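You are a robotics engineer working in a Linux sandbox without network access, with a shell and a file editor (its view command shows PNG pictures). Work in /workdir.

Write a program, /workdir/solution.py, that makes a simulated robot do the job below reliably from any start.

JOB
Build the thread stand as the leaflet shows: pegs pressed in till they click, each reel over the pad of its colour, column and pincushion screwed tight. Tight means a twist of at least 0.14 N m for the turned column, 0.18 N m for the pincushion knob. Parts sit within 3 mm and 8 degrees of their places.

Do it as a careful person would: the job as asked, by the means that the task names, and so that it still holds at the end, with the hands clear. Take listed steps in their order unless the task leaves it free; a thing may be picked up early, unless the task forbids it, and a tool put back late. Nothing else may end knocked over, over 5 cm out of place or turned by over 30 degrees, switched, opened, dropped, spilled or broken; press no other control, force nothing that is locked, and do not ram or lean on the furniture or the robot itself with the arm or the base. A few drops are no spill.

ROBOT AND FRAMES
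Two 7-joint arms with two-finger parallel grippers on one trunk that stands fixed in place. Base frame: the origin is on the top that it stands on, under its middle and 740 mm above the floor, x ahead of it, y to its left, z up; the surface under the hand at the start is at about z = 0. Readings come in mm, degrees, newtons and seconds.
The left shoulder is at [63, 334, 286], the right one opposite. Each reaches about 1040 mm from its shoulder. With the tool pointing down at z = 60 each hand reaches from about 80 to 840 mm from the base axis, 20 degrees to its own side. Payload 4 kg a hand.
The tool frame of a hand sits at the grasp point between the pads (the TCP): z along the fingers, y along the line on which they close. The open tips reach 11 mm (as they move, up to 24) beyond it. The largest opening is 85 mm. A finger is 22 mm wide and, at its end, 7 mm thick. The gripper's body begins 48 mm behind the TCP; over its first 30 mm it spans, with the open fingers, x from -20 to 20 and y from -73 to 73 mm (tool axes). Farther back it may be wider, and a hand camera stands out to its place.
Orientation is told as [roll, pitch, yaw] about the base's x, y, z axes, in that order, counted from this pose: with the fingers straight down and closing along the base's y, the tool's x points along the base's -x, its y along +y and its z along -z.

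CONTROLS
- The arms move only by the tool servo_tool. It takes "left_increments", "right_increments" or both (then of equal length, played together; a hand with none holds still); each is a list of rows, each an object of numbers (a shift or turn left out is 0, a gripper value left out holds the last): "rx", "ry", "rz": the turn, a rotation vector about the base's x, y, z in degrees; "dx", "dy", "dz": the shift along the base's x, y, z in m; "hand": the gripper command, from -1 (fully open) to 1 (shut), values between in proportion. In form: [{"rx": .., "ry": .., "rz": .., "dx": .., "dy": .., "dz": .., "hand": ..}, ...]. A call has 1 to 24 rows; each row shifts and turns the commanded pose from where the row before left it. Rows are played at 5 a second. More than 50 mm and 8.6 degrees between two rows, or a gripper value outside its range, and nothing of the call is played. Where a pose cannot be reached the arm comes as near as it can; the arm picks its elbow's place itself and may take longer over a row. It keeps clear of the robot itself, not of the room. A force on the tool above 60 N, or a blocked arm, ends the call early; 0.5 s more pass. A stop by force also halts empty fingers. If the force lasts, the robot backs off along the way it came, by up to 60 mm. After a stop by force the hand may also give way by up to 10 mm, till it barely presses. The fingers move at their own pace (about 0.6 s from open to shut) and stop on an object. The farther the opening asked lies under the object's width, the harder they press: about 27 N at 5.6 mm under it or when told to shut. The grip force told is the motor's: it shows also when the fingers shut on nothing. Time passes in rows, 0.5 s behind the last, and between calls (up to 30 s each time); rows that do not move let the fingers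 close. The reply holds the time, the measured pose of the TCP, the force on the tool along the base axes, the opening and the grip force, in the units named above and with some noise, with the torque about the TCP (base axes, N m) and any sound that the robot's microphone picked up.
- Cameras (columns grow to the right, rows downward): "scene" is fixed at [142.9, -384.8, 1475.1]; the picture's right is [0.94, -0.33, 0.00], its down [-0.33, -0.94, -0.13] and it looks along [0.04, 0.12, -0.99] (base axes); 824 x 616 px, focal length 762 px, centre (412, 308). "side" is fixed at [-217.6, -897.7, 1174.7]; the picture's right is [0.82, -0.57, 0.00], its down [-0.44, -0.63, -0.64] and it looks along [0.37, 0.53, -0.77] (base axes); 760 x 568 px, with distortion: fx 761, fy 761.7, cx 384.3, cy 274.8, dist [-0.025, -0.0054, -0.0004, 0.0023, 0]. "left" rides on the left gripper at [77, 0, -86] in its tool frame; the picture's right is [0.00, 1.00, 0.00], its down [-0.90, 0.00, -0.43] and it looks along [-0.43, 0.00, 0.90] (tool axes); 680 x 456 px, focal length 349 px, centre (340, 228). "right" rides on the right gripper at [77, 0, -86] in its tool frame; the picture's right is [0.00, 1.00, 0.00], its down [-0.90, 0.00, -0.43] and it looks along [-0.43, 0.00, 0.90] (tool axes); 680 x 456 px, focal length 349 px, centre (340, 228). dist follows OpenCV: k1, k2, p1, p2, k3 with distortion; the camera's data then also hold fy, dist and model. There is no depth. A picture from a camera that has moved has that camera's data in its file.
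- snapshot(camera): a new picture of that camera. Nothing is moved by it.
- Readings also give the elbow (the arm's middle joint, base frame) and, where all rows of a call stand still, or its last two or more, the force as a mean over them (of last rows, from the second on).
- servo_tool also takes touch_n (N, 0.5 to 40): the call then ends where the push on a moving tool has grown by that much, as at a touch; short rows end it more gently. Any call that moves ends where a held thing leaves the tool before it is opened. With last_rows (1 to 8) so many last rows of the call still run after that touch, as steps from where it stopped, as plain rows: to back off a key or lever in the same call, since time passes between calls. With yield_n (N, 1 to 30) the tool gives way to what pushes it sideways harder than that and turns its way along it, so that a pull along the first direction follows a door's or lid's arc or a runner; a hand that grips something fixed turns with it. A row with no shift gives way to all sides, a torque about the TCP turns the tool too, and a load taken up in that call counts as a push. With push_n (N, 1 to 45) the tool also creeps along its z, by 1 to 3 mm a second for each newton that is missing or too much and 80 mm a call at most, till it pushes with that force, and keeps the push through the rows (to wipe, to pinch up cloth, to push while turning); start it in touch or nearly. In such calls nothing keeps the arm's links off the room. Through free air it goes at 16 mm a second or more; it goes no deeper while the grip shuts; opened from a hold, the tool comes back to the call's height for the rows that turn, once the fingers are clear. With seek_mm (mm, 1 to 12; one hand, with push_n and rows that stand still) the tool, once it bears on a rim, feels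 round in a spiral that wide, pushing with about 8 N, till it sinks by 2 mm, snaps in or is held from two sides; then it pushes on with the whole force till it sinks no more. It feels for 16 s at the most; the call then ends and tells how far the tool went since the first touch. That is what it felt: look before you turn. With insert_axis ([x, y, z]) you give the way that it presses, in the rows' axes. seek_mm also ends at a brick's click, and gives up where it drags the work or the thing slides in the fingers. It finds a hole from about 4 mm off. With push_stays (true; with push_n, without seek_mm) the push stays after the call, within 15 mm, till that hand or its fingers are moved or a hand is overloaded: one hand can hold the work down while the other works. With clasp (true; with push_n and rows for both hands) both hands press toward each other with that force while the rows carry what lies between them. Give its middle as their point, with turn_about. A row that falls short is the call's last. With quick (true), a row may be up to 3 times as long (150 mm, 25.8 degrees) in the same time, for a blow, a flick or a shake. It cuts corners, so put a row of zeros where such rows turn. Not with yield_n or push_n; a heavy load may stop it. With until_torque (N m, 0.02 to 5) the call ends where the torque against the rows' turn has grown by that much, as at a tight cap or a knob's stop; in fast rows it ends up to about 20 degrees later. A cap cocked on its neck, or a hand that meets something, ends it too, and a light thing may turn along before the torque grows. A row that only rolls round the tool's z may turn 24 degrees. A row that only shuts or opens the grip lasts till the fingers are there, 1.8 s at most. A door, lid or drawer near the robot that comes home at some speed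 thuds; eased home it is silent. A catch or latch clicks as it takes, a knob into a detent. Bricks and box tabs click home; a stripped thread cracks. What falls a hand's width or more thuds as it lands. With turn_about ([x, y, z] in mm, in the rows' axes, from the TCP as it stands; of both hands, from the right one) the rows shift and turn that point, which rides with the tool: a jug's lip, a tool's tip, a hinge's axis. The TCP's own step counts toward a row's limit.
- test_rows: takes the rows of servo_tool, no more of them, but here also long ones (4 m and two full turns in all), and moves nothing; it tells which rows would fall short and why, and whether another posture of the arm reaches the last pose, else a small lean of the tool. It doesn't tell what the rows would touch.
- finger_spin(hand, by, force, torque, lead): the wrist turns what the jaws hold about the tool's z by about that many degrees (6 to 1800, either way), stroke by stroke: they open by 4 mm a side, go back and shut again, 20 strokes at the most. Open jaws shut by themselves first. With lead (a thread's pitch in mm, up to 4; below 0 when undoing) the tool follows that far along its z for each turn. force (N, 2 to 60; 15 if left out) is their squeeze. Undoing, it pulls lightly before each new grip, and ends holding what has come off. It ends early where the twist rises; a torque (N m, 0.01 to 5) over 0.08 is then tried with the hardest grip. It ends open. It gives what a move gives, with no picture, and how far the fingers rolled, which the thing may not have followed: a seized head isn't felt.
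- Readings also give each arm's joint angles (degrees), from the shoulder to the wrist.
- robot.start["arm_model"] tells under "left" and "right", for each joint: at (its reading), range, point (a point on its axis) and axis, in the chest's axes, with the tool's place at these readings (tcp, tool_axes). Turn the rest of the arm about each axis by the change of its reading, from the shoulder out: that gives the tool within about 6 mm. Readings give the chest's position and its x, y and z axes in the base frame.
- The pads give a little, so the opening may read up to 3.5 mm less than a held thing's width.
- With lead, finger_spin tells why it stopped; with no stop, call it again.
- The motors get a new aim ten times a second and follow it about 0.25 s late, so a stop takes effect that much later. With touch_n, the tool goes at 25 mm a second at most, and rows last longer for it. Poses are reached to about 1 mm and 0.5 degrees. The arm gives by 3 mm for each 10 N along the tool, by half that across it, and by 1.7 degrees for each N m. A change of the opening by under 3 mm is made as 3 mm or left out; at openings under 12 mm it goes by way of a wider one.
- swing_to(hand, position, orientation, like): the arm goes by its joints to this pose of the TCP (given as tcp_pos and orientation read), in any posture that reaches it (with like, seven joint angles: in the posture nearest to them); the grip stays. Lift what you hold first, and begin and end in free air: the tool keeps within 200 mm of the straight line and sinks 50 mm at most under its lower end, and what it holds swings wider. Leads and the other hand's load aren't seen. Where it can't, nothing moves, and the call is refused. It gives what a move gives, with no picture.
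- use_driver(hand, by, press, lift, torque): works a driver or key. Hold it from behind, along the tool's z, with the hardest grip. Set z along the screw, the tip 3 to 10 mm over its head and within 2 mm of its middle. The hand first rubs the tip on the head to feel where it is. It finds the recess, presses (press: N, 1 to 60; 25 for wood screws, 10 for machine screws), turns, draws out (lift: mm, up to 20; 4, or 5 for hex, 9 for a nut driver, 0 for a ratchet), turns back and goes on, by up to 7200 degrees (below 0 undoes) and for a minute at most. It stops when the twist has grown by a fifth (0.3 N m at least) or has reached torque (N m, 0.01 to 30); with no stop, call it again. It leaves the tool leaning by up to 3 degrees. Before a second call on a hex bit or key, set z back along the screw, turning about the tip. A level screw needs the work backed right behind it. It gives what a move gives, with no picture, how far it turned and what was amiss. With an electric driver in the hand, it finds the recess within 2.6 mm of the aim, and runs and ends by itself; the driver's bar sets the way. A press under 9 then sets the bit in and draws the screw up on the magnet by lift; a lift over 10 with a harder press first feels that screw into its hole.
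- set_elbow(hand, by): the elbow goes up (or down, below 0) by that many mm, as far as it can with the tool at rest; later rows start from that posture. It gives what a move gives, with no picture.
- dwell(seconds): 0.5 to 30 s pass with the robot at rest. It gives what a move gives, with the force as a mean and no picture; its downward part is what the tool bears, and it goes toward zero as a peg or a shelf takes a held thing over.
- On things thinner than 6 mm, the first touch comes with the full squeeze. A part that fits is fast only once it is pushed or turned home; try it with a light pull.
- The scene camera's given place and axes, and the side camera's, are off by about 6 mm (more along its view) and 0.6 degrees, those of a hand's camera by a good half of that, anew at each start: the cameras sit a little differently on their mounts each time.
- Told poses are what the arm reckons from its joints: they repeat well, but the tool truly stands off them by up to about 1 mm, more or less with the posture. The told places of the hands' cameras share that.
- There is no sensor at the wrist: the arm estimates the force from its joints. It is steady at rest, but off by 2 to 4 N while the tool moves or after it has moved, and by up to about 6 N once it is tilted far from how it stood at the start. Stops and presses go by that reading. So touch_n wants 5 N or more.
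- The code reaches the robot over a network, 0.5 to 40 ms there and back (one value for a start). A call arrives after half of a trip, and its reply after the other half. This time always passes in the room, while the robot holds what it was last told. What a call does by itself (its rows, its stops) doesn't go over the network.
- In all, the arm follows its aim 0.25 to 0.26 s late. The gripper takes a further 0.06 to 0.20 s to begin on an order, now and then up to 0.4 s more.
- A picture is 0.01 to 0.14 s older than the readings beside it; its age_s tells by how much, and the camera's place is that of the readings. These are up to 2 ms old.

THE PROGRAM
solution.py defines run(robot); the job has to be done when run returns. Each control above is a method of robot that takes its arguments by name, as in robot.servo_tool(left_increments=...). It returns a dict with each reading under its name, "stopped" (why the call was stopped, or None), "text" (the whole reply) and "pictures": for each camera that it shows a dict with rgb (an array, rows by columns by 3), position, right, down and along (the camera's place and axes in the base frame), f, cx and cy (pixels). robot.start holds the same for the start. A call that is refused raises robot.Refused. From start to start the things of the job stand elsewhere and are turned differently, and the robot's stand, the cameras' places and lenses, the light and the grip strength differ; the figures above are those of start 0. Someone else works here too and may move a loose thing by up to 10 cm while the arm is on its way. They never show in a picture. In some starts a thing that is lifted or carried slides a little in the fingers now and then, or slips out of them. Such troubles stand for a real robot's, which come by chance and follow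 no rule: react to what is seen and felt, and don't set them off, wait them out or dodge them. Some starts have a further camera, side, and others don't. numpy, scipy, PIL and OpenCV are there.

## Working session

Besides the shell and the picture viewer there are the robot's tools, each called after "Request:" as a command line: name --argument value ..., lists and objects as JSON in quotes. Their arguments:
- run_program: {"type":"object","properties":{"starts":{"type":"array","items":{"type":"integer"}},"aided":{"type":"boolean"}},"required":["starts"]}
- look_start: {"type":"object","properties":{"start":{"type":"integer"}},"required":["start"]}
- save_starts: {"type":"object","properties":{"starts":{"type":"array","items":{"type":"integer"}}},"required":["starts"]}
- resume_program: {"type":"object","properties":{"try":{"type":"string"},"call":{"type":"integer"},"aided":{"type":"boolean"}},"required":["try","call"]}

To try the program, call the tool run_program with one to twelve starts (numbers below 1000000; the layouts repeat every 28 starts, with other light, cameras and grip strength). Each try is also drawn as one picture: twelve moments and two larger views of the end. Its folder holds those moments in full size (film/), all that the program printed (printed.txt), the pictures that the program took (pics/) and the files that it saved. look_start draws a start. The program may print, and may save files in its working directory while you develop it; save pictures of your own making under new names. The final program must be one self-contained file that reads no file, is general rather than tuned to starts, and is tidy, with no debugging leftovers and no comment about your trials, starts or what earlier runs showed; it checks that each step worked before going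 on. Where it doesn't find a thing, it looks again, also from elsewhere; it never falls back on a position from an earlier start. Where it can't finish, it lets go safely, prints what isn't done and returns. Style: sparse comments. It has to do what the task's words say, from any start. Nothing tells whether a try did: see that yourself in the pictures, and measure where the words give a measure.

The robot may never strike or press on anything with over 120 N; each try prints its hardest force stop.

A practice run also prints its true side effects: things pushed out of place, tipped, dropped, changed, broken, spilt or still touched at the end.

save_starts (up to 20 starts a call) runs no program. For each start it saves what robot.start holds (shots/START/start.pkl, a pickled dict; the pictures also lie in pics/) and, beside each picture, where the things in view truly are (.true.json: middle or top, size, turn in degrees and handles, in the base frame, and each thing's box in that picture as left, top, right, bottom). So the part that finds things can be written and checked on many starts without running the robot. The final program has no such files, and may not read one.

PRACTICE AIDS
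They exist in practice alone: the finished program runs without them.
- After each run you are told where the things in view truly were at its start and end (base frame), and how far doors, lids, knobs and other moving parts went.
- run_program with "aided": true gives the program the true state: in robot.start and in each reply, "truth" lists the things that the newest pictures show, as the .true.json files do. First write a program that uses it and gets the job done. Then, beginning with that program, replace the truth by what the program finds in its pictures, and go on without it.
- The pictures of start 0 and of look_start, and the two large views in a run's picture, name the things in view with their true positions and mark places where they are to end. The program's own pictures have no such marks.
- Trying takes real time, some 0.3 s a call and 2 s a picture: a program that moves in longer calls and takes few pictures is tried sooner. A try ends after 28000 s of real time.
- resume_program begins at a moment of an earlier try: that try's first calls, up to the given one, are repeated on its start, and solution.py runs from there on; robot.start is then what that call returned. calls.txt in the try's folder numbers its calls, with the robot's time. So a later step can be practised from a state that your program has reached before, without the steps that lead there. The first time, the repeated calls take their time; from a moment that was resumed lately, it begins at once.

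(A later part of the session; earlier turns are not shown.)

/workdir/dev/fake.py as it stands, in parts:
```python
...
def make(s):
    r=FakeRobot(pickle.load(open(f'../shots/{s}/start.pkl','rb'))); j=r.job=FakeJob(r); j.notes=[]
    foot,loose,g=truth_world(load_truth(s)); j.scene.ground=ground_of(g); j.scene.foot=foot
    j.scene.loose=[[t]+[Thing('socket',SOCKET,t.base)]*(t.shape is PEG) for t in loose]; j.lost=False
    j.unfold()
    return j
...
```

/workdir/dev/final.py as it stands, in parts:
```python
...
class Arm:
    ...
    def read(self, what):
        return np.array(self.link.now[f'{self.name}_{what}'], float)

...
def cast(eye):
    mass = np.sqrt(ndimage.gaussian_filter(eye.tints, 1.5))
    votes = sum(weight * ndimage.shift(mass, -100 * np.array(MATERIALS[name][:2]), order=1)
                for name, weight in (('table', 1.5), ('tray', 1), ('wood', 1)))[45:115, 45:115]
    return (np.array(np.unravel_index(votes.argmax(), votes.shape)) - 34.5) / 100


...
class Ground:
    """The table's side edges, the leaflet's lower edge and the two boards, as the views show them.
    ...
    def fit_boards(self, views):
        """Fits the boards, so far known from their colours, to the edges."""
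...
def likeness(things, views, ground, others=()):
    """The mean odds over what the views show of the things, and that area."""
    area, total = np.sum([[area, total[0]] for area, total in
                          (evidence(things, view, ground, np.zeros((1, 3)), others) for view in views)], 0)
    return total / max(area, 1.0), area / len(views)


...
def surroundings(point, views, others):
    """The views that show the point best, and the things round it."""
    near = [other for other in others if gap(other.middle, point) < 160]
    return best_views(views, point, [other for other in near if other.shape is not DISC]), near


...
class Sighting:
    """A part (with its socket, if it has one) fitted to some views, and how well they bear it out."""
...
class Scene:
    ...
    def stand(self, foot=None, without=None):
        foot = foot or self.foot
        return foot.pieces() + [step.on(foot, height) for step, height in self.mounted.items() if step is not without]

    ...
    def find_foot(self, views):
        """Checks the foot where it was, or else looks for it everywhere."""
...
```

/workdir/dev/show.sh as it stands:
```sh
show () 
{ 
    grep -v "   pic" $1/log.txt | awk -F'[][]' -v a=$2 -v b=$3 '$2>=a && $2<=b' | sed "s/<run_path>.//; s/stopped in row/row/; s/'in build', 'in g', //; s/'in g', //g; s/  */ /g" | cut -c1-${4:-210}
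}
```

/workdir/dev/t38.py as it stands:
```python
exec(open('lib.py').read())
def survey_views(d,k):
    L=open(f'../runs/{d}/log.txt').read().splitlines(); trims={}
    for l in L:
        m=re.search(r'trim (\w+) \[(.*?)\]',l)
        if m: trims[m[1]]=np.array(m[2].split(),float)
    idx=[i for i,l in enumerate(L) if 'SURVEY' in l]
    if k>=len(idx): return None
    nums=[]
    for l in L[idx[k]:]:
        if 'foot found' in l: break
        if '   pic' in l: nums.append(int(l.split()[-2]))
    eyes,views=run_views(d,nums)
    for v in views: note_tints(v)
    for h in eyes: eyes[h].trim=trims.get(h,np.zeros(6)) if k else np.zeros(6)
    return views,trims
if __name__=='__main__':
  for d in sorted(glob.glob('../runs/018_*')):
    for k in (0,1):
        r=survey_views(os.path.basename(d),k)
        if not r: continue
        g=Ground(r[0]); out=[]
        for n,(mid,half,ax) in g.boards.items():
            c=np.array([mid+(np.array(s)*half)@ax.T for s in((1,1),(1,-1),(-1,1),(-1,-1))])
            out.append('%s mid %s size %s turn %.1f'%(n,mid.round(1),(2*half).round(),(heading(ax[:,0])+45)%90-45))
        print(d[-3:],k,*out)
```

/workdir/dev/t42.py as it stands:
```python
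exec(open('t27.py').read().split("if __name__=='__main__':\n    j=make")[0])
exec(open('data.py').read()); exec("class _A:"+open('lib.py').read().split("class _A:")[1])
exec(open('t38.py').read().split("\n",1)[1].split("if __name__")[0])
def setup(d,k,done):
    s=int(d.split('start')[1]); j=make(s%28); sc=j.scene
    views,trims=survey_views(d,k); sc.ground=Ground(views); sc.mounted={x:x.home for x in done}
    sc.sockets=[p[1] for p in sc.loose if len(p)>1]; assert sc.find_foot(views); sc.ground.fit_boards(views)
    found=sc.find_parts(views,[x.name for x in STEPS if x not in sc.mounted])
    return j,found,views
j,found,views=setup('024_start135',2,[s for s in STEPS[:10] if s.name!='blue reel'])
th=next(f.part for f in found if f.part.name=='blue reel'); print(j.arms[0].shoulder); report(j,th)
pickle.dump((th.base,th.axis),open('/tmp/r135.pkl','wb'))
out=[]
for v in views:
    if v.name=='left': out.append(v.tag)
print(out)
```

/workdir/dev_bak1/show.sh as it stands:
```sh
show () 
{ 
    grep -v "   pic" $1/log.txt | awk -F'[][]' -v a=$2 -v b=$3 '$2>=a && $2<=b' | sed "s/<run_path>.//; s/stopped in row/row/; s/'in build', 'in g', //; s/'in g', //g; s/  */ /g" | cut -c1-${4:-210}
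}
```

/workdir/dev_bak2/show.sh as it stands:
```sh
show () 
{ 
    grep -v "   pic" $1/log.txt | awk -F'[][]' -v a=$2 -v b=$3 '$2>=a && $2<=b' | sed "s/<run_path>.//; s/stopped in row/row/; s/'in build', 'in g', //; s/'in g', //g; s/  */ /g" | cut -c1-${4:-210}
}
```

```bash
cd /workdir/dev; cat p2b_find.py
```

```text
# ---------------------------------------------------------------- finding things

NAMES = list(MATERIALS)
CELL = 5.0
CELLS = np.moveaxis(np.mgrid[-80:640:CELL, -1000:1100:CELL, 0:1][..., 0], 0, -1)


def tones(view):
    soft = cv2.resize(view.rgb.astype(np.float32), view.clear.shape[::-1], interpolation=cv2.INTER_AREA) + 4
    return np.log(soft[..., 0] / soft[..., 1]), np.log(soft[..., 2] / soft[..., 1]), np.log(soft.mean(2))


def note_tints(view):
    """Counts the tints of the ground before the robot, from which the camera's cast follows."""
    a, b, _ = tones(view)
    ground = view.below(0)
    front = view.clear & (abs(ground[..., 0] - 220) < 200) & (abs(ground[..., 1]) < 450)
    view.eye.tints += np.histogram2d(a[front], b[front], 160, [[-0.8, 0.8]] * 2)[0]


def cast(eye):
    mass = np.sqrt(ndimage.gaussian_filter(eye.tints, 1.5))
    votes = sum(weight * ndimage.shift(mass, -100 * np.array(MATERIALS[name][:2]), order=1)
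                for name, weight in (('table', 1.5), ('tray', 1), ('wood', 1)))[45:115, 45:115]
    return (np.array(np.unravel_index(votes.argmax(), votes.shape)) - 34.5) / 100


def likelihoods(view):
    a, b, light = tones(view)
    a, b = (tone - np.float32(shift) for tone, shift in zip((a, b), cast(view.eye)))
    table = view.clear & (np.hypot(a - MATERIALS['table'][0], b - MATERIALS['table'][1]) < 0.03)
    if table.sum() > 1000:
        view.eye.level = np.median(light[table])
    light -= view.eye.level
    for a0, b0, light0, rich, hue, bright in MATERIALS.values():
        cos, sin = (float(f(np.arctan2(b0, a0))) for f in (np.cos, np.sin))
        da, db = a - a0, b - b0
        far = ((da * cos + db * sin) / rich) ** 2 + ((db * cos - da * sin) / hue) ** 2 + ((light - light0) / bright) ** 2
        yield (1 + far / 6) ** -4.5 / (rich * hue * bright) + 0.5


def labels(view):
    if view.labels is None:
        view.labels, best = np.zeros(view.clear.shape, np.uint8), 0
        for number, chance in enumerate(likelihoods(view)):
            view.labels[chance > best] = number
            best = np.maximum(best, chance)
    return view.labels


def odds(view, ground):
    """For each material and pixel, tenths of the log odds that it shows this material and not the ground."""
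    if view.odds is None:
        chances = np.array([chance.astype(np.float16) for chance in likelihoods(view)])
        table, tray, wood = (chances[NAMES.index(name)] for name in ('table', 'tray', 'wood'))
        bare = np.maximum(np.maximum(table, tray), wood * ground.on_board('wood', view.below(BOARD_TOP), 3))
        other = 0.8 * bare.astype(np.float32) + 0.2 * chances.mean(0, np.float32)
        view.odds = np.array([(10 * np.clip(np.log(chance / other), -2, 3) * view.clear).astype(np.int8) for chance in chances])
    return view.odds


def explain(things, views, ground):
    """Takes the colours of known things out of the odds, so that nothing else is found in them."""
    for view, thing in itertools.product(views, things):
        row, column = np.nonzero(view.silhouette([thing.cloud()], 5))
        shown = odds(view, ground)[:, row, column]
        own = np.maximum(shown[np.unique(thing.shape.patches[3])].max(0), 0)
        view.odds[:, row, column] = np.maximum(shown - own, np.minimum(shown, -3))


class Ground:
    """The table's side edges, the leaflet's lower edge and the two boards, as the views show them.

    The edges also keep what was seen earlier, and stay within any wall that a hand has felt.
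    """

    def __init__(self, views, earlier=None):
        votes, seen = np.zeros((len(NAMES), *CELLS.shape[:2])), np.zeros(CELLS.shape[:2])
        for view in views:
            cells = view.cells(view.project(CELLS + UP * BOARD_TOP / 2))
            votes += view.clear[cells] & (labels(view)[cells] == np.arange(len(NAMES))[:, None, None])
            seen += view.clear[cells]
        share = dict(zip(NAMES, votes / np.maximum(seen, 1)))
        x, y = CELLS[:, 0, 0], CELLS[0, :, 1]
        counts = dict(zip(NAMES, votes[:, (x > 40) & (x < 340)].sum(1)))
        table = counts['table'] > 2.3 * (counts['steel'] + counts['white'] + counts['white pad']) + 12
        strips, _ = ndimage.label(ndimage.binary_closing(ndimage.binary_opening(table, np.ones(4)) | (abs(y) < 380), np.ones(65)))
        span = [*y[strips == strips[y == 0]], *((earlier.right, earlier.left) if earlier else ())]
        self.felt = earlier.felt if earlier else [-np.inf, np.inf]
        self.right, self.left = np.clip([min(span), max(span)], *self.felt)
        inside = (CELLS[..., 1] > self.right) & (CELLS[..., 1] < self.left)
        self.boards = {}
        for name in ('tray', 'wood'):
            mask = ndimage.binary_fill_holes(ndimage.binary_closing(inside & (share[name] > 0.4), np.ones((3, 3))))
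            patches, count = ndimage.label(ndimage.binary_opening(mask, np.ones((10, 10))))
            if count:
                patch = CELLS[patches == 1 + np.bincount(patches.ravel())[1:].argmax()]
                middle, size, turn = cv2.minAreaRect(patch[:, :2].astype(np.float32))
                self.boards[name] = Board([*middle, 0], turn, np.array(size) + CELL)
        paper = ndimage.binary_closing(share['white pad'] + share['white'] + share['steel'] > 0.5, np.ones((1, 9)))
        rows = x[((paper & inside & (abs(CELLS[..., 1] - self.middle()) < 300)).sum(1) * CELL > 150) & (x > 250)]
        self.far = max(self.corners()[:, 0].max(), rows.min() - 25 if len(rows) else 0)

    def fit_boards(self, views):
        """Fits the boards, so far known from their colours, to the edges."""
        for name, rough in self.boards.items():
            def moved(x):
                return Board(rough.base + [x[0], x[1], 0], (rough.turn + 45) % 90 - 45 + x[2])

            x, support = fit(lambda x: [moved(x)], [6, 6, 2], views, slack=7.0)
            self.boards[name] = moved(x) if support > 0.55 else rough

    def corners(self):
        return np.concatenate([board.corners for board in self.boards.values()] or [[[300, 0]]])

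    def middle(self):
        return self.corners()[:, 1].mean()

    def on_board(self, name, points, margin):
        return self.boards[name].covers(points, margin) if name in self.boards else np.zeros(points.shape[:-1], bool)

    def height(self, points, margin=1.0):
        return BOARD_TOP * (self.on_board('tray', points, margin) | self.on_board('wood', points, margin))

    def bearing(self, thing):
        """The thing, raised if it seems to have sunk in."""
        cloud = thing.cloud()
        return thing.at(thing.base + UP * max((self.height(cloud, -4) - cloud[:, 2]).max() - 0.5, 0))

    def holds(self, points, margin=0.0):
        y = points[..., 1]
        return (points[..., 0] < self.far + 25 - margin) & (y > self.right + margin) & (y < self.left - margin)

    def spots(self):
        """Places on the bare table, away from its edges and the boards."""
        cells = CELLS[::5, ::5].reshape(-1, 3)
        return cells[self.holds(cells, 80) & (self.height(cells, 40) == 0) & (cells[:, 0] > 80)]


def evidence(things, view, ground, shifts, others=()):
    """The things' patches that the view shows: their area, and their summed odds at each shift along the ground."""
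    place = view.camera()[0]
    columns = []
    for thing in things:
        points, normals, areas, materials = thing.shape.patches
        axes = frame(thing.axis)
        points = thing.base + points @ axes.T
        facing = (unit(place - points) * (normals @ axes.T)).sum(1)
        columns.append([column[facing > 0.1] for column in (points, areas * facing, materials)])
    points, areas, materials = (np.concatenate(column) for column in zip(*columns))
    seen = view.sees(points, [*things, *others])
    middle = things[0].middle
    row, column = view.cells(view.project(points[seen]) + (view.project(middle + shifts) - view.project(middle))[:, None])
    return areas[seen].sum(), odds(view, ground)[materials[seen], row, column] @ areas[seen] / 10


def best_views(views, point, others, most=4):
    """The nearest views that show the point."""
    probes = point + 12 * np.concatenate([flat(np.arange(4) * 90.0), [UP]])
    shown = [(view.sees(probes, others).mean() / np.linalg.norm(view.camera()[0] - point), i) for i, view in enumerate(views)]
    return [views[i] for worth, i in sorted(shown, reverse=True)[:most] if worth > 0]


def likeness(things, views, ground, others=()):
    """The mean odds over what the views show of the things, and that area."""
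    area, total = np.sum([[area, total[0]] for area, total in
                          (evidence(things, view, ground, np.zeros((1, 3)), others) for view in views)], 0)
    return total / max(area, 1.0), area / len(views)


def seeds(shape, views, ground, others, margin):
    """Places where the views show the shape's chief material, on the ground or on top of other things."""
    found, region = np.zeros(CELLS.shape[:2]), ground.holds(CELLS, margin - 40)
    tops = np.zeros(found.shape)
    for other in others:
        tops = np.maximum(tops, other.cloud()[:, 2].max() * (gap(CELLS, other.middle) < other.shape.radius + 20))
    low = min(shape.radius, shape.height / 2)
    for height in {shape.height / 2, *np.arange(low, tops.max() + low + 1, max(1.5 * low, 8))}:
        cells = region & ((height <= tops + low) | (height == shape.height / 2))
        places, votes, seen = CELLS[cells] + UP * (ground.height(CELLS[cells], 0) + height)[:, None], 0.0, 0.5
        for view in views:
            pixels = view.cells(view.project(places))
            votes, seen = votes + np.maximum(odds(view, ground)[NAMES.index(shape.key)][pixels] - 5, 0), seen + view.clear[pixels]
        found[cells] = np.maximum(found[cells], votes / seen)
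    blur = max(shape.radius / 2, 3) / CELL
    found = ndimage.gaussian_filter(found, blur) - ndimage.gaussian_filter(found, 4 * blur)
    peaks = (found == ndimage.maximum_filter(found, 5)) & (found > 0.7) & ground.holds(CELLS, margin) & (CELLS[..., 0] > -50)
    places = CELLS[peaks][np.argsort(-found[peaks])]
    return places + UP * ground.height(places, 0)[:, None]


def surroundings(point, views, others):
    """The views that show the point best, and the things round it."""
    near = [other for other in others if gap(other.middle, point) < 160]
    return best_views(views, point, [other for other in near if other.shape is not DISC]), near


def best_posture(postures, seed, views, ground, near):
    """The posture (a list of things round the origin) that suits the colours best, moved to its place near the seed."""
    shifts = np.mgrid[-6:7, -6:7, 0:1].reshape(3, -1).T * np.clip(postures[0][0].shape.radius / 7, 2.0, 4.0)
    options = []
    for posture in postures:
        things = [thing.at(thing.base + seed) for thing in posture]
        total = sum(evidence(things, view, ground, shifts, near)[1] for view in views)
        options.append((total.max(), [thing.at(thing.base + shifts[total.argmax()]) for thing in things]))
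    return max(options, key=lambda option: option[0])[1]


def tumbled(name, shape, seed, views, ground, near):
    """The few postures near the seed, at any height and tilt, that suit the colours best."""
    chance = np.random.default_rng(0)
    picked = chance.permutation(len(shape.patches[0]))[:160]
    points, normals, areas, materials = (column[picked] for column in shape.patches)
    span = max(shape.radius, shape.height / 2)
    near = [other for other in near if gap(other.cloud(), seed).min() < span + 15 or gap(other.middle, seed) < other.shape.radius]
    top = max([seed[2]] + [other.cloud()[:, 2].max() for other in near])
    middles = chance.uniform(seed - [0.7 * span, 0.7 * span, 0], [*(seed[:2] + 0.7 * span), top + span], (1600, 3))
    axes = unit(chance.normal(size=(1600, 3)))
    for spread in np.geomspace(0.35, 0.04, 9):
        across = unit(np.cross(axes, [0.31, 0.52, 0.8]))
        frames = np.stack([across, np.cross(axes, across), axes], 1)
        offsets, outward = (points - UP * shape.height / 2) @ frames, normals @ frames
        middles[:, 2] = np.maximum(middles[:, 2], ground.height(middles, -span) - 1 - offsets[..., 2].min(1))
        core = middles[:, None] + 0.85 * offsets
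        totals = -sum(other.shape.contains((core - other.base) @ frame(other.axis)) @ areas for other in near) * 40.0 * len(views)
        for view in views:
            facing = np.maximum(outward @ unit(view.camera()[0] - middles)[..., None], 0)[..., 0]
            row, column = view.cells(view.project(middles[:, None] + offsets))
            totals = totals + (odds(view, ground)[materials, row, column] * facing) @ areas
        ranks, leaders = np.argsort(-totals), []
        while len(ranks) and len(leaders) < 12:
            leaders.append(ranks[0])
            alike = axes[ranks] @ axes[ranks[0]]
            alike = (abs(alike) if shape.reversible else alike) > 0.9
            ranks = ranks[~alike | (np.linalg.norm(middles[ranks] - middles[ranks[0]], axis=1) > span / 2)]
        best = [Thing(name, shape, middles[i] - axes[i] * shape.height / 2, axes[i]) for i in leaders[:3]]
        parents, moved = np.repeat(leaders, 40), np.arange(40 * len(leaders))[:, None] % 40 > 0
        middles = middles[parents] + moved * chance.normal(size=(len(parents), 3)) * spread * span * 0.6
        axes = unit(axes[parents] + moved * chance.normal(size=(len(parents), 3)) * spread)
    return best


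def lying(name, shape, turn):
    """The part on its side round the origin."""
    axis = about(flat(turn), shape.lies) @ UP
    lowest = (shape.corners @ [-np.hypot(*axis[:2]), axis[2]]).min()
    return Thing(name, shape, -axis * [1, 1, 0] * shape.height / 2 - UP * lowest, axis)


def resting(name, shape):
    """The usual ways in which a loose part stands or lies round the origin."""
    yield [Thing(name, shape, np.zeros(3))] + [Thing('socket', SOCKET, np.zeros(3))] * (shape is PEG)
    if shape.lies and shape is not PEG:
        yield from ([lying(name, shape, turn)] for turn in np.arange(0, 180 if shape.reversible else 360, 15.0))


def levelled(thing, ground):
    """The part standing or lying flat on the ground, if it nearly does."""
    shape, spot = thing.shape, thing.middle * [1, 1, 0] + UP * ground.height(thing.middle, 0)
    for plain in [thing.at(np.zeros(3), UP)] + ([lying(thing.name, shape, heading(thing.axis) + 90)] if shape.lies else []):
        if angle(plain.axis, thing.axis) < 6 and abs(plain.middle[2] + spot[2] - thing.middle[2]) < 3.5:
            return plain.at(plain.base + spot)
    return None


def refine(things, views, others, shift=3.0, rise=2.0, tilt=8.0):
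    """Fits a part, and whatever stands upright with it, to the edges."""
    part, axes = things[0], frame(things[0].axis)

    def build(x):
        axis = unit(part.axis + axes[:, :2] @ np.radians(x[3:]))
        return [part.at(part.middle + x[:3] - axis * part.shape.height / 2, axis)] + [t.at(t.base + x[:3]) for t in things[1:]]

    x, support = fit(build, [shift, shift, rise, tilt, tilt], views, others, slack=shift)
    return build(x), support


def best_refit(part, view, others):
    """Fits a loose part in a close view; a reel or the dish may turn out to lean on something."""
    thing = part[0]

    def stood(axis):
        return [thing.at(thing.middle - axis * thing.shape.height / 2, axis)]

    guesses, tilt = [part], 4.0
    if thing.shape is DISH or (thing.shape in REELS.values() and thing.tilt < 50):
        lean = 7.0 if thing.shape is DISH else 13.0
        guesses += [stood(UP)] + [stood(about(flat(turn), lean) @ UP) for turn in (0.0, 90.0, 180.0, 270.0)]
    if thing.shape is KNOB and thing.tilt < 7:
        guesses, tilt = [stood(UP)], 0.1
    fits = [refine(refine(guess, [view], others, 4.0, 1.5, tilt)[0], [view], others, 1.5, 1.0, tilt / 2) for guess in guesses]
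    return max(fits, key=lambda entry: entry[1] + 0.03 * (entry is fits[0]))


def fit_held(held, view, touched=False):
    """Where the part lies between the pads, and the support for that; a touch has settled how far it has slid."""
    down, pads = -unit(view.pose[1][2] * [1, 0, 1]), UP * (tip_reach(held.shape.width) - 10)

    def fitted(slide, tilt):
        def build(x):
            turn = about(SIDEWAYS, tilt + x[3])
            shift = np.cross(down, SIDEWAYS) * x[0] + SIDEWAYS * x[1] + down * (slide + x[2])
            return [held.at(pads + turn @ (held.base - pads) + shift, turn @ held.axis).carried(view.pose)]

        x, support = fit(build, [2.0 if touched else 1.0, 0.4, 0.6 if touched else 1.5, 2.0], [view])
        return build(x)[0].relative(view.pose), support - 0.04 * sum([slide != 0, slide < -4, tilt != 0])

    fits = []
    for tilt in (0, 6, -6, 12, -12, 20, -20):
        if all(support < 0.7 for _, support in fits):
            fits += [fitted(slide, tilt) for slide in ((0,) if touched else (0, 4, 8, 12, 17, -4, -8, -12))]
    return max(fits, key=lambda entry: entry[1])


def fit_height(thing, view, others, span):
    """How high a part sits on its upright axis, and the support for that."""
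    fits = []
    for lift in np.arange(0, span + 1, 4.0):
        x, support = fit(lambda x: [thing.at(thing.base + UP * lift + x)], [0.4, 0.4, 2.0], [view], others, 2.0)
        fits.append((thing.at(thing.base + UP * lift + x), support))
    return max(fits, key=lambda entry: entry[1] + 0.04 * (entry is fits[0]))


class Sighting:
    """A part (with its socket, if it has one) fitted to some views, and how well they bear it out."""

    def __init__(self, things, views, ground, near, seated=False):
        self.views, self.near = views, near
        self.things, _ = refine(things, views, near)
        part, beside = self.things[0], near + self.things[1:]
        part = part.flipped() if part.shape.reversible and part.tilt > 90 else part
        plain = levelled(part, ground)
        self.things[:1], self.support = refine([plain or part], views, beside, 1.5, 1.0, 2.0)
        self.like, self.area = likeness(self.things[:1], views, ground, beside)
        self.part = self.things[0] = ground.bearing(self.things[0])
        self.likely = self.support > (0.6 if part.shape is PEG else 0.5) and self.like > 0
        self.clear = bool(plain or seated or things[1:]) and self.support > 0.68 and self.like > 0.3
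        self.prior = 1.1 if plain or things[1:] else 0.55 if part.shape is DISH and part.tilt > 90 else 1.0

    def worth(self, like=None):
        like = min(self.like if like is None else like, 2)
        return self.prior * self.support ** 2 * (like + 1) * np.sqrt(self.area * len(self.views))


def sightings(name, shape, views, ground, others, most, thorough):
    """The likeliest places for such a part: in the usual postures or, if thorough, in any."""
    found = []
    for margin in (15, -20)[:1 + thorough]:
        places = [seed for seed in seeds(shape, views, ground, others, margin) if margin > 0 or not ground.holds(seed, 15)]
        for seed in places[:most]:
            chosen, near = surroundings(seed + UP * shape.height / 2, views, others)
            if len(chosen) > thorough:
                postures = [best_posture(list(resting(name, shape)), seed, chosen, ground, near)]
                postures += [[thing] for thing in tumbled(name, shape, seed, chosen, ground, near)] if thorough else []
                found += [Sighting(things, chosen, ground, near) for things in postures]
        found = [sighting for sighting in found if (sighting.likely if thorough else sighting.clear)]
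        if any(sighting.support > 0.68 for sighting in found):
            break
    return distinct(found)


def distinct(found):
    kept = []
    for sighting in sorted(found, key=lambda sighting: -sighting.worth()):
        if all(np.linalg.norm(sighting.part.middle - other.part.middle) > sighting.part.shape.radius + 8 for other in kept):
            kept.append(sighting)
    return kept


def sort_reels(colours, views, ground, others, thorough):
    """The reels of these colours; each colour goes to the reel that it suits best, given the rest."""
    found = distinct([s for c in colours for s in sightings(c + ' reel', REELS[c], views, ground, others, 4 if thorough else 6, thorough)])
    reels = [[Thing(c + ' reel', REELS[c], s.part.base, s.part.axis) for c in colours] for s in found]
    likes = [np.array([likeness([reel], s.views, ground, s.near)[0] for reel in row]) for row, s in zip(reels, found)]
    worths = [[s.worth(like) * (like > max(0, row.max() - 0.3)) for like in row] for row, s in zip(likes, found)]
    for i, k in zip(*linear_sum_assignment(worths, maximize=True)) if found else []:
        if worths[i][k] > 0:
            found[i].part = found[i].things[0] = reels[i][k]
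            yield found[i]
```

```bash
cd /workdir/dev; cat p2a_view.py
```

```text
# ---------------------------------------------------------------- cameras

class Eye:
    """What is learnt about a hand's camera: how it sits off its told place, and its colour cast."""

    def __init__(self):
        self.trim = np.zeros(6)
        self.tints = np.zeros((160, 160))
        self.level = np.log(125.0)


class View:
    """A hand camera's picture. Its maps (clear, labels, odds) have half the picture's size."""

    def __init__(self, picture, eye, pose, opening, bodies):
        self.picture, self.eye, self.pose, self.opening = picture, eye, pose, opening
        self.rgb = picture['rgb']
        self.size = np.array(self.rgb.shape[1::-1])
        self.told = np.column_stack([picture[k] for k in ('right', 'down', 'along')])
        fingers = [pose[0] + box_corners(corners) @ pose[1].T for corners in self.hand()]
        self.clear = ~self.silhouette(fingers + bodies, 3)
        self.clear[[0, -1]] = self.clear[:, [0, -1]] = False
        self.labels = self.odds = None

    def silhouette(self, bodies, border):
        mask = np.zeros(self.size[::-1] // 2, np.uint8)
        for body in bodies:
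            body = body[(body - self.picture['position']) @ self.told[:, 2] > 10]
            if len(body) > 2:
                cv2.fillConvexPoly(mask, cv2.convexHull((self.project(body) // 2).astype(np.int32)), 1)
        return cv2.dilate(mask, np.ones((border, border), np.uint8)).astype(bool)

    def hand(self):
        low, high = hand_boxes(self.opening, max(self.opening - 2.5, 0))
        return [np.array([a, b]) * [1, side, 1] for a, b in zip(low[:4], high[:4]) for side in (1, -1)]

    def camera(self, trim=0.0):
        trim = self.eye.trim + trim
        return self.picture['position'] + self.told @ trim[:3], self.told @ Rotation.from_rotvec(trim[3:], degrees=True).as_matrix()

    def project(self, points, trim=0.0):
        place, axes = self.camera(trim)
        q, lens = (points - place) @ axes, self.picture
        x, y = (np.clip(q[..., i] / np.maximum(q[..., 2], 1), -5, 5) for i in (0, 1))
        if lens.get('dist') is not None:
            k1, k2, p1, p2, k3 = lens['dist']
            r2 = np.minimum(x * x + y * y, 2)
            k = 1 + r2 * (k1 + r2 * (k2 + r2 * k3))
            x, y = x * k + 2 * p1 * x * y + p2 * (r2 + 2 * x * x), y * k + p1 * (r2 + 2 * y * y) + 2 * p2 * x * y
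        return np.stack([x * lens['f'] + lens['cx'] - 0.5, y * lens.get('fy', lens['f']) + lens['cy'] - 0.5], -1)

    def below(self, height):
        """Where each pixel's ray meets a level plane."""
        place, axes = self.camera()
        rows, columns = 2 * np.indices(self.clear.shape, np.float32) + 1
        lens = self.picture
        rays = np.dstack([columns - lens['cx'], rows - lens['cy'], 0 * rows + lens['f']]) @ axes.T.astype(np.float32)
        return place.astype(np.float32) + rays * np.float32(place[2] - height) / np.maximum(-rays[..., 2:], 1)

    def cells(self, uv):
        """The maps' rows and columns at these picture points."""
        return tuple(np.moveaxis(np.clip((uv + 0.5) // 2, 0, self.size // 2 - 1).astype(int), -1, 0)[::-1])

    def sees(self, points, things):
        """Which points are in the picture and hidden by neither the hand nor the things."""
        place = self.camera()[0]
        uv = self.project(points)
        seen = ((uv > 4) & (uv < self.size - 5)).all(1)
        start, rays = (place - self.pose[0]) @ self.pose[1], (points - place) @ self.pose[1]
        for corners in self.hand():
            cuts = (corners[:, None] - start) / np.where(abs(rays) < 1e-9, 1e-9, rays)
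            enter, leave = cuts.min(0).max(1), cuts.max(0).min(1)
            seen &= ~((enter < leave) & (enter < 1) & (leave > 0))
        for thing in things:
            if seen.any():
                seen[seen] = ~thing.hides(points[seen], place)
        return seen

    def edges(self, uv, normals, reach):
        """Contrast along each normal, in steps of half a pixel."""
        steps = np.arange(-reach - 1, reach + 1.01, 0.5)
        across = normals[:, ::-1] * [1, -1]
        lines = (uv[:, None, None] + across[:, None, None] * np.array([-1.0, 0, 1])[:, None, None]
                 + normals[:, None, None] * steps[:, None]).astype(np.float32)
        colours = cv2.remap(self.rgb, lines.reshape(len(uv), -1, 2), None, cv2.INTER_CUBIC, borderMode=cv2.BORDER_REPLICATE)
        colours = colours.reshape(len(uv), 3, -1, 3).mean(1) @ np.array([[1 / 3, 1.3, 0], [1 / 3, -1.3, -1.3], [1 / 3, 0, 1.3]])
        change = colours[:, 4:] - colours[:, :-4]
        return steps[2:-2], np.linalg.norm(change, axis=2) / (colours[..., 0].mean(1, keepdims=True) + 25)


def fit(build, spread, views, others=(), slack=3.0, trimmed=False):
    """Moves the things that build(x) gives until their contours lie on the pictures' edges.

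    x starts at zero with the given spread; if trimmed, its last six numbers adjust the camera.
    Returns x, and the share of the contours that found an edge.
    """
    spread = np.array(spread, float)
    x, nudges = np.zeros(len(spread)), np.diag(np.full(len(spread), 0.05))
    for width in slack * np.array([1, 0.7, 0.45, 0.3, 0, 0]):
        variants = [(build(v), v[-6:] if trimmed else 0.0) for v in [x, *(x + nudges)]]
        things, trim = variants[0]
        found = []
        for view in views:
            place = view.camera(trim)[0]
            scale = view.picture['f'] / np.linalg.norm(things[0].middle - place)
            lines = [thing.contour(place, 5 / scale) for thing in things]
            points, tangents = (np.concatenate(column) for column in zip(*lines))
            seen = view.sees(points, [*things, *others])
            if seen.sum() < 8:
                continue
            uv = np.array([view.project(np.concatenate([new.base + (line[0] - old.base) @ align(old.axis, new.axis).T
                                                        for line, old, new in zip(lines, things, moved)])[seen], shift)
                           for moved, shift in variants])
            normals = unit(view.project(points[seen] + tangents[seen] * 0.2, trim) - uv[0])[:, ::-1] * [1, -1]
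            blur = max(width * scale, 1.0)
            steps, contrast = view.edges(uv[0], normals, np.ceil(2 * blur) + 1)
            inner = contrast[:, 1:-1]
            peaks = (inner >= contrast[:, :-2]) & (inner >= contrast[:, 2:])
            best = (peaks * np.sqrt(inner) * np.exp(-0.5 * (steps[1:-1] / blur) ** 2)).argmax(1) + 1
            before, at, after = (contrast[np.arange(len(best)), best + k] for k in (-1, 0, 1))
            miss = steps[best] + 0.25 * np.clip((after - before) / np.maximum(2 * at - before - after, 1e-6), -1, 1)
            strength = np.clip((at - 0.04) / 0.15, 0, 1) * peaks.any(1)
            found.append((((uv[1:] - uv[0]) * normals).sum(2).T / 0.05, miss, strength, np.full(len(miss), 0.6 * blur)))
        if not found:
            return x, 0.0
        slopes, miss, strength, scatter = (np.concatenate(column) for column in zip(*found))
        change = np.zeros(len(x))
        for _ in range(4):
            weights = strength / (scatter ** 2 + (miss - slopes @ change) ** 2) / 3
            firmness = slopes.T @ (slopes * weights[:, None]) + np.diag(spread ** -2)
            change = np.linalg.solve(firmness, slopes.T @ (weights * miss) - x / spread ** 2)
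        x = x + change
    return x, np.mean(np.minimum(2 * strength, 1) * (abs(miss - slopes @ change) < 1.0))
```

```bash
cd /workdir/dev; grep -E "trim|foot " ../runs/024_start129/log.txt | head -8 | cut -c1-200; cat > t43.py <<'E'
exec(open('t42.py').read().split("j,found,views=")[0])
d='024_start129'
for k in (0,1,2,3):
    j=make(129%28); sc=j.scene
    views,trims=survey_views(d,k)
    for v in views: v.eye.trim=trims[v.name]
    g=sc.ground=Ground(views); g.fit_boards(views); sc.mounted={}
    assert sc.find_foot(views)
    print(k,[v.tag for v in views], [np.round(cast(v.eye),2) for v in views[:1]+views[-1:]])
    for p in sc.loose:
        if len(p)>1:
            for v in views: v.odds=None
            chosen,near=surroundings(p[0].top,views,sc.stand())
            s=Sighting(list(p),chosen,g,near,seated=True)
            print('  ',p[0].base,[v.tag for v in chosen],'S%.2f L%.2f'%(s.support,s.like),s.clear,s.part.middle,'%.1f'%s.part.tilt,[round(likeness([s.part],[v],g,near)[0],1) for v in chosen])
E
OMP_NUM_THREADS=1 python t43.py
```

```text
[46]   foot found True foot [286.9 -73.1  17.5] t0.0 err [ 1.9 -5.1 -0.5] tt0 [0.57, 0.57]
[70]   trim left [-0.6  3.8  0.3  0.   0.3  0.2] [0.94, 0.94]
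[93]   trim right [-3.3 -0.3  0.4  0.  -0.1  0.1] [0.93, 0.93]
[244]   foot foot [286.  -67.1  17.5] t0.0 err [ 1.   0.9 -0.5] tt0 turn -43.6 [0.94]
[248]   foot foot [285.9 -67.   17.5] t0.0 err [ 0.9  1.  -0.5] tt0 turn -43.6 [0.95]
[272]   foot foot [286.2 -67.   17.5] t0.0 err [ 1.2  1.  -0.5] tt0 turn -43.5 [0.92]
[318]   foot found True foot [286.5 -68.2  17.5] t0.0 err [ 1.5 -0.2 -0.5] tt0 [0.8, 0.8]
[416]   foot foot [286.1 -69.1  17.5] t0.0 err [ 1.1 -1.1 -0.5] tt0 turn -43.4 [0.92]
0 ['010_left', '012_left', '015_left', '017_left', '021_right', '023_right', '025_right', '029_right', '031_left', '033_left', '036_right', '038_right'] [array([-0.1, -0. ]), array([ 0. , -0.1])]
   [ 225. -230.    8.] ['025_right', '021_right', '029_right', '023_right'] S0.78 L2.09 True [ 227.1 -232.3   42.2] 0.9 [np.float64(2.4), np.float64(2.2), np.float64(2.3), np.float64(2.1)]
   [ 225. -280.    8.] ['025_right', '029_right', '021_right', '038_right'] S0.68 L1.86 False [ 223.9 -282.    41.5] 2.1 [np.float64(2.3), np.float64(2.2), np.float64(1.1), np.float64(2.5)]
   [ 225. -330.    8.] ['025_right', '029_right', '038_right', '021_right'] S0.69 L1.85 True [ 224.3 -332.4   41.5] 0.7 [np.float64(2.1), np.float64(2.4), np.float64(2.5), np.float64(0.9)]
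   [ 225. -380.    8.] ['025_right', '038_right', '029_right', '036_right'] S0.72 L2.19 True [ 225.3 -382.4   41.9] 0.7 [np.float64(2.3), np.float64(2.3), np.float64(2.4), np.float64(2.2)]
   [ 225. -430.    8.] ['038_right', '036_right', '025_right', '021_right'] S0.56 L1.79 False [ 225.2 -431.9   41.9] 1.2 [np.float64(2.5), np.float64(2.3), np.float64(2.3), np.float64(1.2)]
1 ['165_left', '167_left', '169_left', '171_left', '173_right', '176_right', '180_right', '182_right', '184_left', '186_left', '188_right', '191_right'] [array([-0.1, -0. ]), array([ 0. , -0.1])]
   [ 225. -230.    8.] ['180_right', '173_right', '182_right', '176_right'] S0.16 L-0.72 False [ 228.  -230.9   41.7] 1.7 [np.float64(0.2), np.float64(-0.3), np.float64(-0.1), np.float64(-0.4)]
   [ 225. -280.    8.] ['180_right', '182_right', '173_right', '191_right'] S0.20 L-0.33 False [ 228.  -280.9   41.5] 1.1 [np.float64(0.3), np.float64(-0.1), np.float64(-0.4), np.float64(1.1)]
   [ 225. -330.    8.] ['180_right', '182_right', '191_right', '173_right'] S0.65 L2.10 False [ 225.1 -331.    41.5] 2.0 [np.float64(2.4), np.float64(2.3), np.float64(2.4), np.float64(1.6)]
   [ 225. -380.    8.] ['180_right', '191_right', '188_right', '182_right'] S0.75 L2.27 True [ 225.5 -381.1   41.9] 0.9 [np.float64(2.5), np.float64(2.3), np.float64(2.5), np.float64(2.3)]
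   [ 225. -430.    8.] ['191_right', '188_right', '180_right', '173_right'] S0.55 L1.93 False [ 226.3 -430.7   41.5] 1.2 [np.float64(2.1), np.float64(2.4), np.float64(2.0), np.float64(1.9)]
2 ['269_right', '271_right', '273_right', '275_right', '277_left', '279_left', '282_left', '284_left', '286_left', '288_left', '290_right', '293_right'] [array([ 0. , -0.1]), array([ 0. , -0.1])]
   [ 225. -230.    8.] ['273_right', '269_right', '275_right', '271_right'] S0.16 L-0.87 False [ 228.2 -231.4   41.8] 1.0 [np.float64(0.2), np.float64(-0.3), np.float64(-0.2), np.float64(-0.4)]
   [ 225. -280.    8.] ['273_right', '275_right', '269_right', '293_right'] S0.18 L-0.40 False [ 226.6 -280.9   41.8] 0.9 [np.float64(0.0), np.float64(-0.3), np.float64(-0.4), np.float64(0.9)]
   [ 225. -330.    8.] ['273_right', '275_right', '293_right', '269_right'] S0.61 L1.85 False [ 224.7 -331.3   41.5] 1.4 [np.float64(2.4), np.float64(2.2), np.float64(2.5), np.float64(1.2)]
   [ 225. -380.    8.] ['273_right', '293_right', '290_right', '275_right'] S0.17 L-0.85 False [ 225.8 -380.2   42.2] 2.2 [np.float64(-0.1), np.float64(0.1), np.float64(-0.1), np.float64(-0.5)]
   [ 225. -430.    8.] ['293_right', '290_right', '273_right', '269_right'] S0.16 L-0.89 False [ 226.7 -429.3   43. ] 7.3 [np.float64(0.2), np.float64(-0.0), np.float64(-0.3), np.float64(-0.5)]
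3 ['346_right', '349_right', '351_right', '353_right', '355_left', '358_left', '360_left', '362_left', '364_left', '367_left', '370_right', '373_right'] [array([ 0. , -0.1]), array([ 0. , -0.1])]
   [ 225. -230.    8.] ['351_right', '353_right', '370_right', '349_right'] S0.12 L-1.03 False [ 226.2 -230.7   41.9] 0.9 [np.float64(-0.1), np.float64(-0.1), np.float64(-0.2), np.float64(-0.6)]
   [ 225. -280.    8.] ['351_right', '353_right', '370_right', '346_right'] S0.16 L-0.51 False [ 227.5 -280.4   42.3] 0.9 [np.float64(0.0), np.float64(-0.1), np.float64(-0.1), np.float64(0.6)]
   [ 225. -330.    8.] ['373_right', '351_right', '370_right', '353_right'] S0.66 L2.29 False [ 225.6 -331.3   41.5] 1.1 [np.float64(2.4), np.float64(2.3), np.float64(2.4), np.float64(2.4)]
   [ 225. -380.    8.] ['373_right', '370_right', '351_right', '353_right'] S0.14 L-0.86 False [ 225.2 -380.5   41.7] 2.3 [np.float64(0.4), np.float64(-0.2), np.float64(-0.4), np.float64(-0.4)]
   [ 225. -430.    8.] ['373_right', '370_right', '353_right'] S0.21 L-0.12 False [ 224.7 -429.5   42.1] 1.6 [np.float64(0.6), np.float64(-0.1), np.float64(0.7)]
```

```bash
cd /workdir/runs; . ../dev/show.sh; show 024_start126 338 480 250 | head -50; echo; show 024_start129 975 1130 200; echo;  show 024_start133 340 420 200 | head -40
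```

```text
[338] TROUBLE Trouble: the left arm fell short ['in install', 'in mount', 'in put_aside', 'in <genexpr>', 'in put_down', 'in travel']
[340] STEP yellow reel call 194
[340] put_down [ 95. -50. 0.] [0. 0. 1.]
[342] #195 set_elbow l {'by': 200} [127.5 -73. 167.1] F [-0.1 -1. 0. ] Tz 0.07 w 30.9 
[347] carried [ 95. -50. 0.] spin 150.0 w 30.9 q [ 37. 67. -56. 84. 16. 79. 120.]
[347] held yellow reel [ 95.5 -51.7 52.3] t0.1 err [-4.5 1.3 -1.7] tt168 base [-35.2 -0.7 52.7] was [-23.4 -0. 42.7] tilt 44.3 S0.76 8
[350] #199 servo_tool l {'touch_n': 5.0} [105.8 -55.4 63.6] F [-0.5 -0.3 1.2] Tz 0.06 w 30.9 row 6 (left hand): the force on the tool changed by as much as w 
[356] #202 set_elbow l {'by': 200} [105.3 -55.1 133.7] F [-0.3 0.4 -0.3] Tz 0.05 w 44.7 
[362] grasp left spin 315.0 lean -20 False 32 q [102. 42. 41. 100. -34. 71. -1.]
[362] refit yellow reel [ 96.5 -50. 21.8] t4.4 err [-11.5 7. -1.2] tt180 S0.37 moved [ 1.5 -0. -1. ] 12
[362] TROUBLE Trouble: the yellow reel is not where it was ['in install', 'in fetch', 'in pick_up', 'in close_in']
[364] SURVEY call 206
[367] #207 swing_to l {} [ 97.3 -52.7 217. ] F [-0.7 0.5 -0.8] Tz -0.04 w 44.7 
[377] #215 swing_to l {} [305.3 280.1 310.3] F [ 0.3 1.4 -0.6] Tz -0.06 w 84.8 
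[384] #220 swing_to r {} [229.4 -89.9 309.8] F [ 0.2 -1.8 2.1] Tz 0.12 w 85.3 
[392] foot found True foot [ 279.4 -217.3 17.5] t0.0 err [-0.6 -0.3 -0.5] tt0 [0.9, 0.9]
[392] parts 7 gre[240, 154, 31]/1 blu[193, -73, 31]/0 yel[107, -56, 23]/0 whi[97, 159, 22]/0 col[250, -379, 62]/0 kno[339, -433, 33]/0 dis[257, -575, 16]/1 ground -840.0 430.0 435.0 12
[392] STEP green reel call 230
[412] grasp right spin 180.0 lean 0 False 32 q [ 52. 42. -29. 88. 24. 55. -22.]
[412] refit green reel [239.9 154. 30.9] t1.9 err [39.9 53. -0.1] tt0 S0.06 moved [-0.2 -0.3 0.1] 12
[412] TROUBLE Trouble: the green reel is not where it was ['in install', 'in fetch', 'in pick_up', 'in close_in']
[413] SURVEY call 235
[416] #236 swing_to r {} [240.5 153.9 220.9] F [-0.7 0. 1.6] Tz 0.11 w 45.1 
[436] #256 swing_to r {} [ 314.8 -455.2 265. ] F [ 1.4 -1.4 2.1] Tz 0.14 w 85.3 
[437] foot found True foot [ 279.2 -217.3 17.5] t0.0 err [-0.8 -0.3 -0.5] tt0 [0.87, 0.87]
[437] parts 7 gre[197, 98, 30]/1 blu[193, -74, 31]/0 whi[96, 160, 22]/0 yel[107, -56, 23]/0 col[249, -379, 62]/0 kno[339, -433, 33]/1 dis[257, -575, 16]/1 ground -840.0 430.0 435.0 12
[437] STEP blue reel call 258
[454] #260 swing_to r {} [ 228.4 -553.7 269.8] F [ 0.6 -0.6 2.1] Tz 0.29 w 14.1 
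[458] grasp left spin 60.0 lean 0 False 32 q [ 52. 34. -30. 106. 23. 48. -29.]
[458] refit blue reel [193.6 -75. 30.9] t0.1 err [ 0.6 -1. -0.1] tt0 S0.92 moved [ 0.8 -1.4 -0.2] 12
[462] #264 servo_tool l {'touch_n': 7.0} [193.7 -74.2 50.5] F [ 0.3 0.6 -0.1] Tz 0.04 w 45.1 
[469] carried [ 251.2 -169.9 32. ] spin 300.0 w 30.9 q [ 52. 41. -29. 80. 21. 64. -25.]
[469] held blue reel [ 250.5 -169.1 137.3] t0.3 err [ 0.5 -1.1 -0.7] tt0 base [-0.6 -0. 43.1] was [-0.3 0. 42.7] tilt 0.0 S0.97 8
[469] foot foot [ 280.3 -218.7 17.5] t0.0 err [ 0.3 -1.7 -0.5] tt0 turn -95.7 [0.92]
[472] #273 servo_tool l {'touch_n': 7.0} [ 252.6 -171.9 136. ] F [-0.5 1. 1.2] Tz 0.06 w 30.9 
[478] #277 servo_tool l {'touch_n': 7.0} [ 252.5 -172.1 75.7] F [-0.9 2. 0.7] Tz -0.03 w 30.9 row 17 (left hand): the force on the tool changed by as much as 
[480] foot foot [ 280.2 -218.7 17.5] t0.0 err [ 0.2 -1.7 -0.5] tt0 turn -95.8 [0.9]
[480] height 32.5 blue reel [ 252.1 -171.5 55.5] t0.0 err [ 0.1 -0.5 -0.5] tt0 [0.5, 0.48, 0.26, 0.3, 0.35, 0.34, 0.32, 0.36, 0.34, 0.25, 0.21, 0.11]
[480] STEP white reel call 280

[977] grasp left spin 225.0 lean 0 False 72 q [ 62. 48. -9. 61. 6. 72. -10.]
[977] refit column [ 303.6 -227.4 62.4] t0.2 err [ 1.6 0.6 -0.6] tt0 S0.90 moved [1.5 3.2 0.3] 2
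[982] #468 servo_tool l {'touch_n': 7.0} [ 303.4 -227.6 91.5] F [ 0.7 -0.7 1.4] Tz -0.15 w 37.5 
[987] carried [285.6 -68.9 27. ] spin 300.0 w 24.8 q [ 53. 31. -10. 98. 7. 52. -6.]
[987] held column [285.4 -68.1 110.7] t1.1 err [ 0.4 0.9 -4.3] tt1 base [-1.3 -0.5 87.4] was [-0. -0. 83.7] tilt 0.8 S0.64 12
[987] foot foot [286.3 -66.7 17.5] t0.0 err [ 1.3 1.3 -0.5] tt0 turn -43.7 [0.88]
[991] #474 servo_tool l {'touch_n': 7.0} [277.8 -72. 118.5] F [-1.9 -0.9 1. ] Tz -0.12 w 24.8 row 9 (left hand): the force on the tool changed by as much as w 
[992] held column [287.6 -64.7 114.1] t0.6 err [ 1.6 1.3 -1.9] tt0 base [-1. -1.5 84.8] was [-0.1 -0. 84.2] tilt -0.1 S0.77 1
[992] foot foot [286.6 -66.6 17.5] t0.0 err [ 1.6 1.4 -0.5] tt0 turn -43.7 [0.87]
[994] #478 servo_tool l {'touch_n': 7.0} [286.1 -68.1 122.8] F [-0.6 -0.5 1. ] Tz -0.15 w 24.8 
[998] #481 servo_tool l {'touch_n': 7.0} [285.3 -67.5 110.5] F [-1.2 -1.6 3.9] Tz 0.02 w 24.8 row 4 (left hand): the force on the tool changed by as much as w 
[1046] #482 finger_spin l {'by': 720, 'lead': 1.25, 'torque': 0.25} [285.6 -67.4 107.9] F [ 0.1 -1.7 1.5] Tz -0.21 w 37.3 ['fingers rolled: 720.0', 'strokes: 5']
[1113] #483 finger_spin l {'by': 720, 'lead': 1.25, 'torque': 0.25} [286. -67.8 106.6] F [-1.3 -1.2 0.4] Tz -0.16 w 37.3 the twist at the wrist rose to the torque asked for ['fingers rolled: 682.0', '
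[1115] foot foot [286.4 -67. 17.5] t0.0 err [ 1.4 1. -0.5] tt0 turn -43.7 [0.87]
[1115] height 21.0 column [286.1 -67.1 75.5] t0.0 err [ 1.1 0.9 -1.5] tt0 [0.79, 0.8, 0.6, 0.62]
[1115] STEP dish call 485
[1126] grasp right spin 75.0 lean -8 False 12 q [-27. 27. 12. 120. -11. 47. 33.]
[1126] refit dish [ 313.3 -478.2 13.3] t7.4 err [-0.7 -0.2 -0.7] tt7 S0.85 moved [-1.1 0.3 -0.5] 12
[1130] #491 servo_tool r {'touch_n': 7.0} [ 315. -480.5 34.6] F [ 0.9 -0.6 1.2] Tz -0.27 w 37.3 

[341] #212 servo_tool r {'touch_n': 7.0} [ 309.9 -239.5 136.5] F [0.5 0.3 0. ] Tz 0.04 w 31.6 
[347] #216 servo_tool r {'touch_n': 7.0} [ 310.8 -238.8 75.6] F [0.1 0.3 2.5] Tz 0.10 w 31.6 row 17 (right hand): the force on the tool changed by as much as 
[349] foot foot [ 320.2 -185.8 17.5] t0.0 err [-0.8 0.2 -0.5] tt0 turn -174.6 [0.89]
[349] height 31.7 yellow reel [ 308.2 -239. 54.7] t0.0 err [-0.8 0. -1.3] tt0 [0.43, 0.27, 0.24, 0.21, 0.22, 0.24, 0.34, 0.35, 0.35, 0.2, 0.22, 0.08]
[349] STEP green reel call 219
[355] grasp right spin 0.0 lean 60 False 32 q [ 58. 46. 5. 88. -46. 28. -109.]
[355] refit green reel [364.4 277.5 14.7] t90.2 err [-0.6 0.5 -0.3] tt90 S0.96 moved [-1.1 1.8 -0.8] 2
[359] #223 servo_tool r {'touch_n': 7.0} [364. 262.9 26.7] F [ 0.7 -0.6 1.5] Tz 0.14 w 45.2 
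[362] carried [ 367.5 -213.8 32. ] spin None w 30.8 q [ 58. 46. 5. 88. -46. 28. -109.]
[362] put_down [370. 275. 0.] [0. 0. 1.]
[369] carried [370. 275. 0.] spin 105.0 w 30.8 q [ 8. 81. -67. 92. 34. 10. 52.]
[369] held green reel [368.9 276.4 69.5] t0.1 err [-1.1 1.4 0.5] tt180 base [-24.6 -0.4 29.9] was [-27. 0. 28.5] tilt 60.0 S0.95 8
[372] #230 servo_tool r {'touch_n': 5.0} [373.7 262.2 36.4] F [ 3.3 -0.2 1.5] Tz 0.27 w 30.8 row 8 (right hand): the force on the tool changed by as much as 
[375] TROUBLE Trouble: there is no way to bring the green reel to the stand ['in install', 'in mount']
[376] STEP blue reel call 233
[383] #234 swing_to r {} [373.6 262.1 216.4] F [ 1.6 -0.5 2.2] Tz 0.17 w 44.8 
[387] grasp right spin 255.0 lean 0 False 32 q [ 89. 25. 21. 118. -14. 39. 26.]
[387] refit blue reel [162.4 24.4 22. ] t0.2 err [-0.6 0.4 -1. ] tt0 S0.90 moved [-1.1 0.9 -1.9] 12
[391] #238 servo_tool r {'touch_n': 7.0} [162.4 23.6 42.5] F [0.3 0.3 0.5] Tz -0.02 w 44.8 
[398] carried [ 361.5 -149.4 32. ] spin 45.0 w 31.6 q [ 61. 20. 39. 118. -17. 48. 33.]
[398] held blue reel [ 360.8 -149.1 138.1] t0.1 err [-0.2 0.9 -0.9] tt0 base [-0.6 -1. 43.6] was [-0.4 0. 43.7] tilt -0.2 S0.94 8
[398] foot foot [ 320.3 -185.4 17.5] t0.0 err [-0.7 0.6 -0.5] tt0 turn -174.6 [0.93]
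[401] #245 servo_tool r {'touch_n': 7.0} [ 363.2 -149. 137.3] F [ 0.3 -0.3 0.7] Tz 0.16 w 31.6 
[406] #248 servo_tool r {'touch_n': 7.0} [ 363.5 -149.3 75.6] F [ 0.7 -0.3 0.9] Tz 0.12 w 31.6 row 17 (right hand): the force on the tool changed by as much as 
[408] foot foot [ 320.1 -185.8 17.5] t0.0 err [-0.9 0.2 -0.5] tt0 turn -174.6 [0.92]
[408] height 32.4 blue reel [ 362. -149.6 55.4] t0.0 err [-1. 0.4 -0.6] tt0 [0.45, 0.43, 0.18, 0.29, 0.24, 0.3, 0.32, 0.35, 0.36, 0.28, 0.21, 0.15]
[408] STEP white reel call 251
[410] #252 set_elbow r {'by': 200} [ 363.3 -149.2 145.3] F [ 0. -1.1 -0.4] Tz -0.01 w 45.2 
[416] grasp right spin 180.0 lean -45 True 32 q [ 40. 57. -25. 82. -19. 70. 130.]
[416] refit white reel [150.7 121.6 15.3] t89.9 err [-2.3 0.6 0.3] tt90 S1.00 moved [-2.3 0.9 -0.5] 2
[420] #257 servo_tool r {'touch_n': 7.0} [166.9 120.8 24.7] F [2.2 0.6 2.7] Tz -0.06 w 45.2 
```

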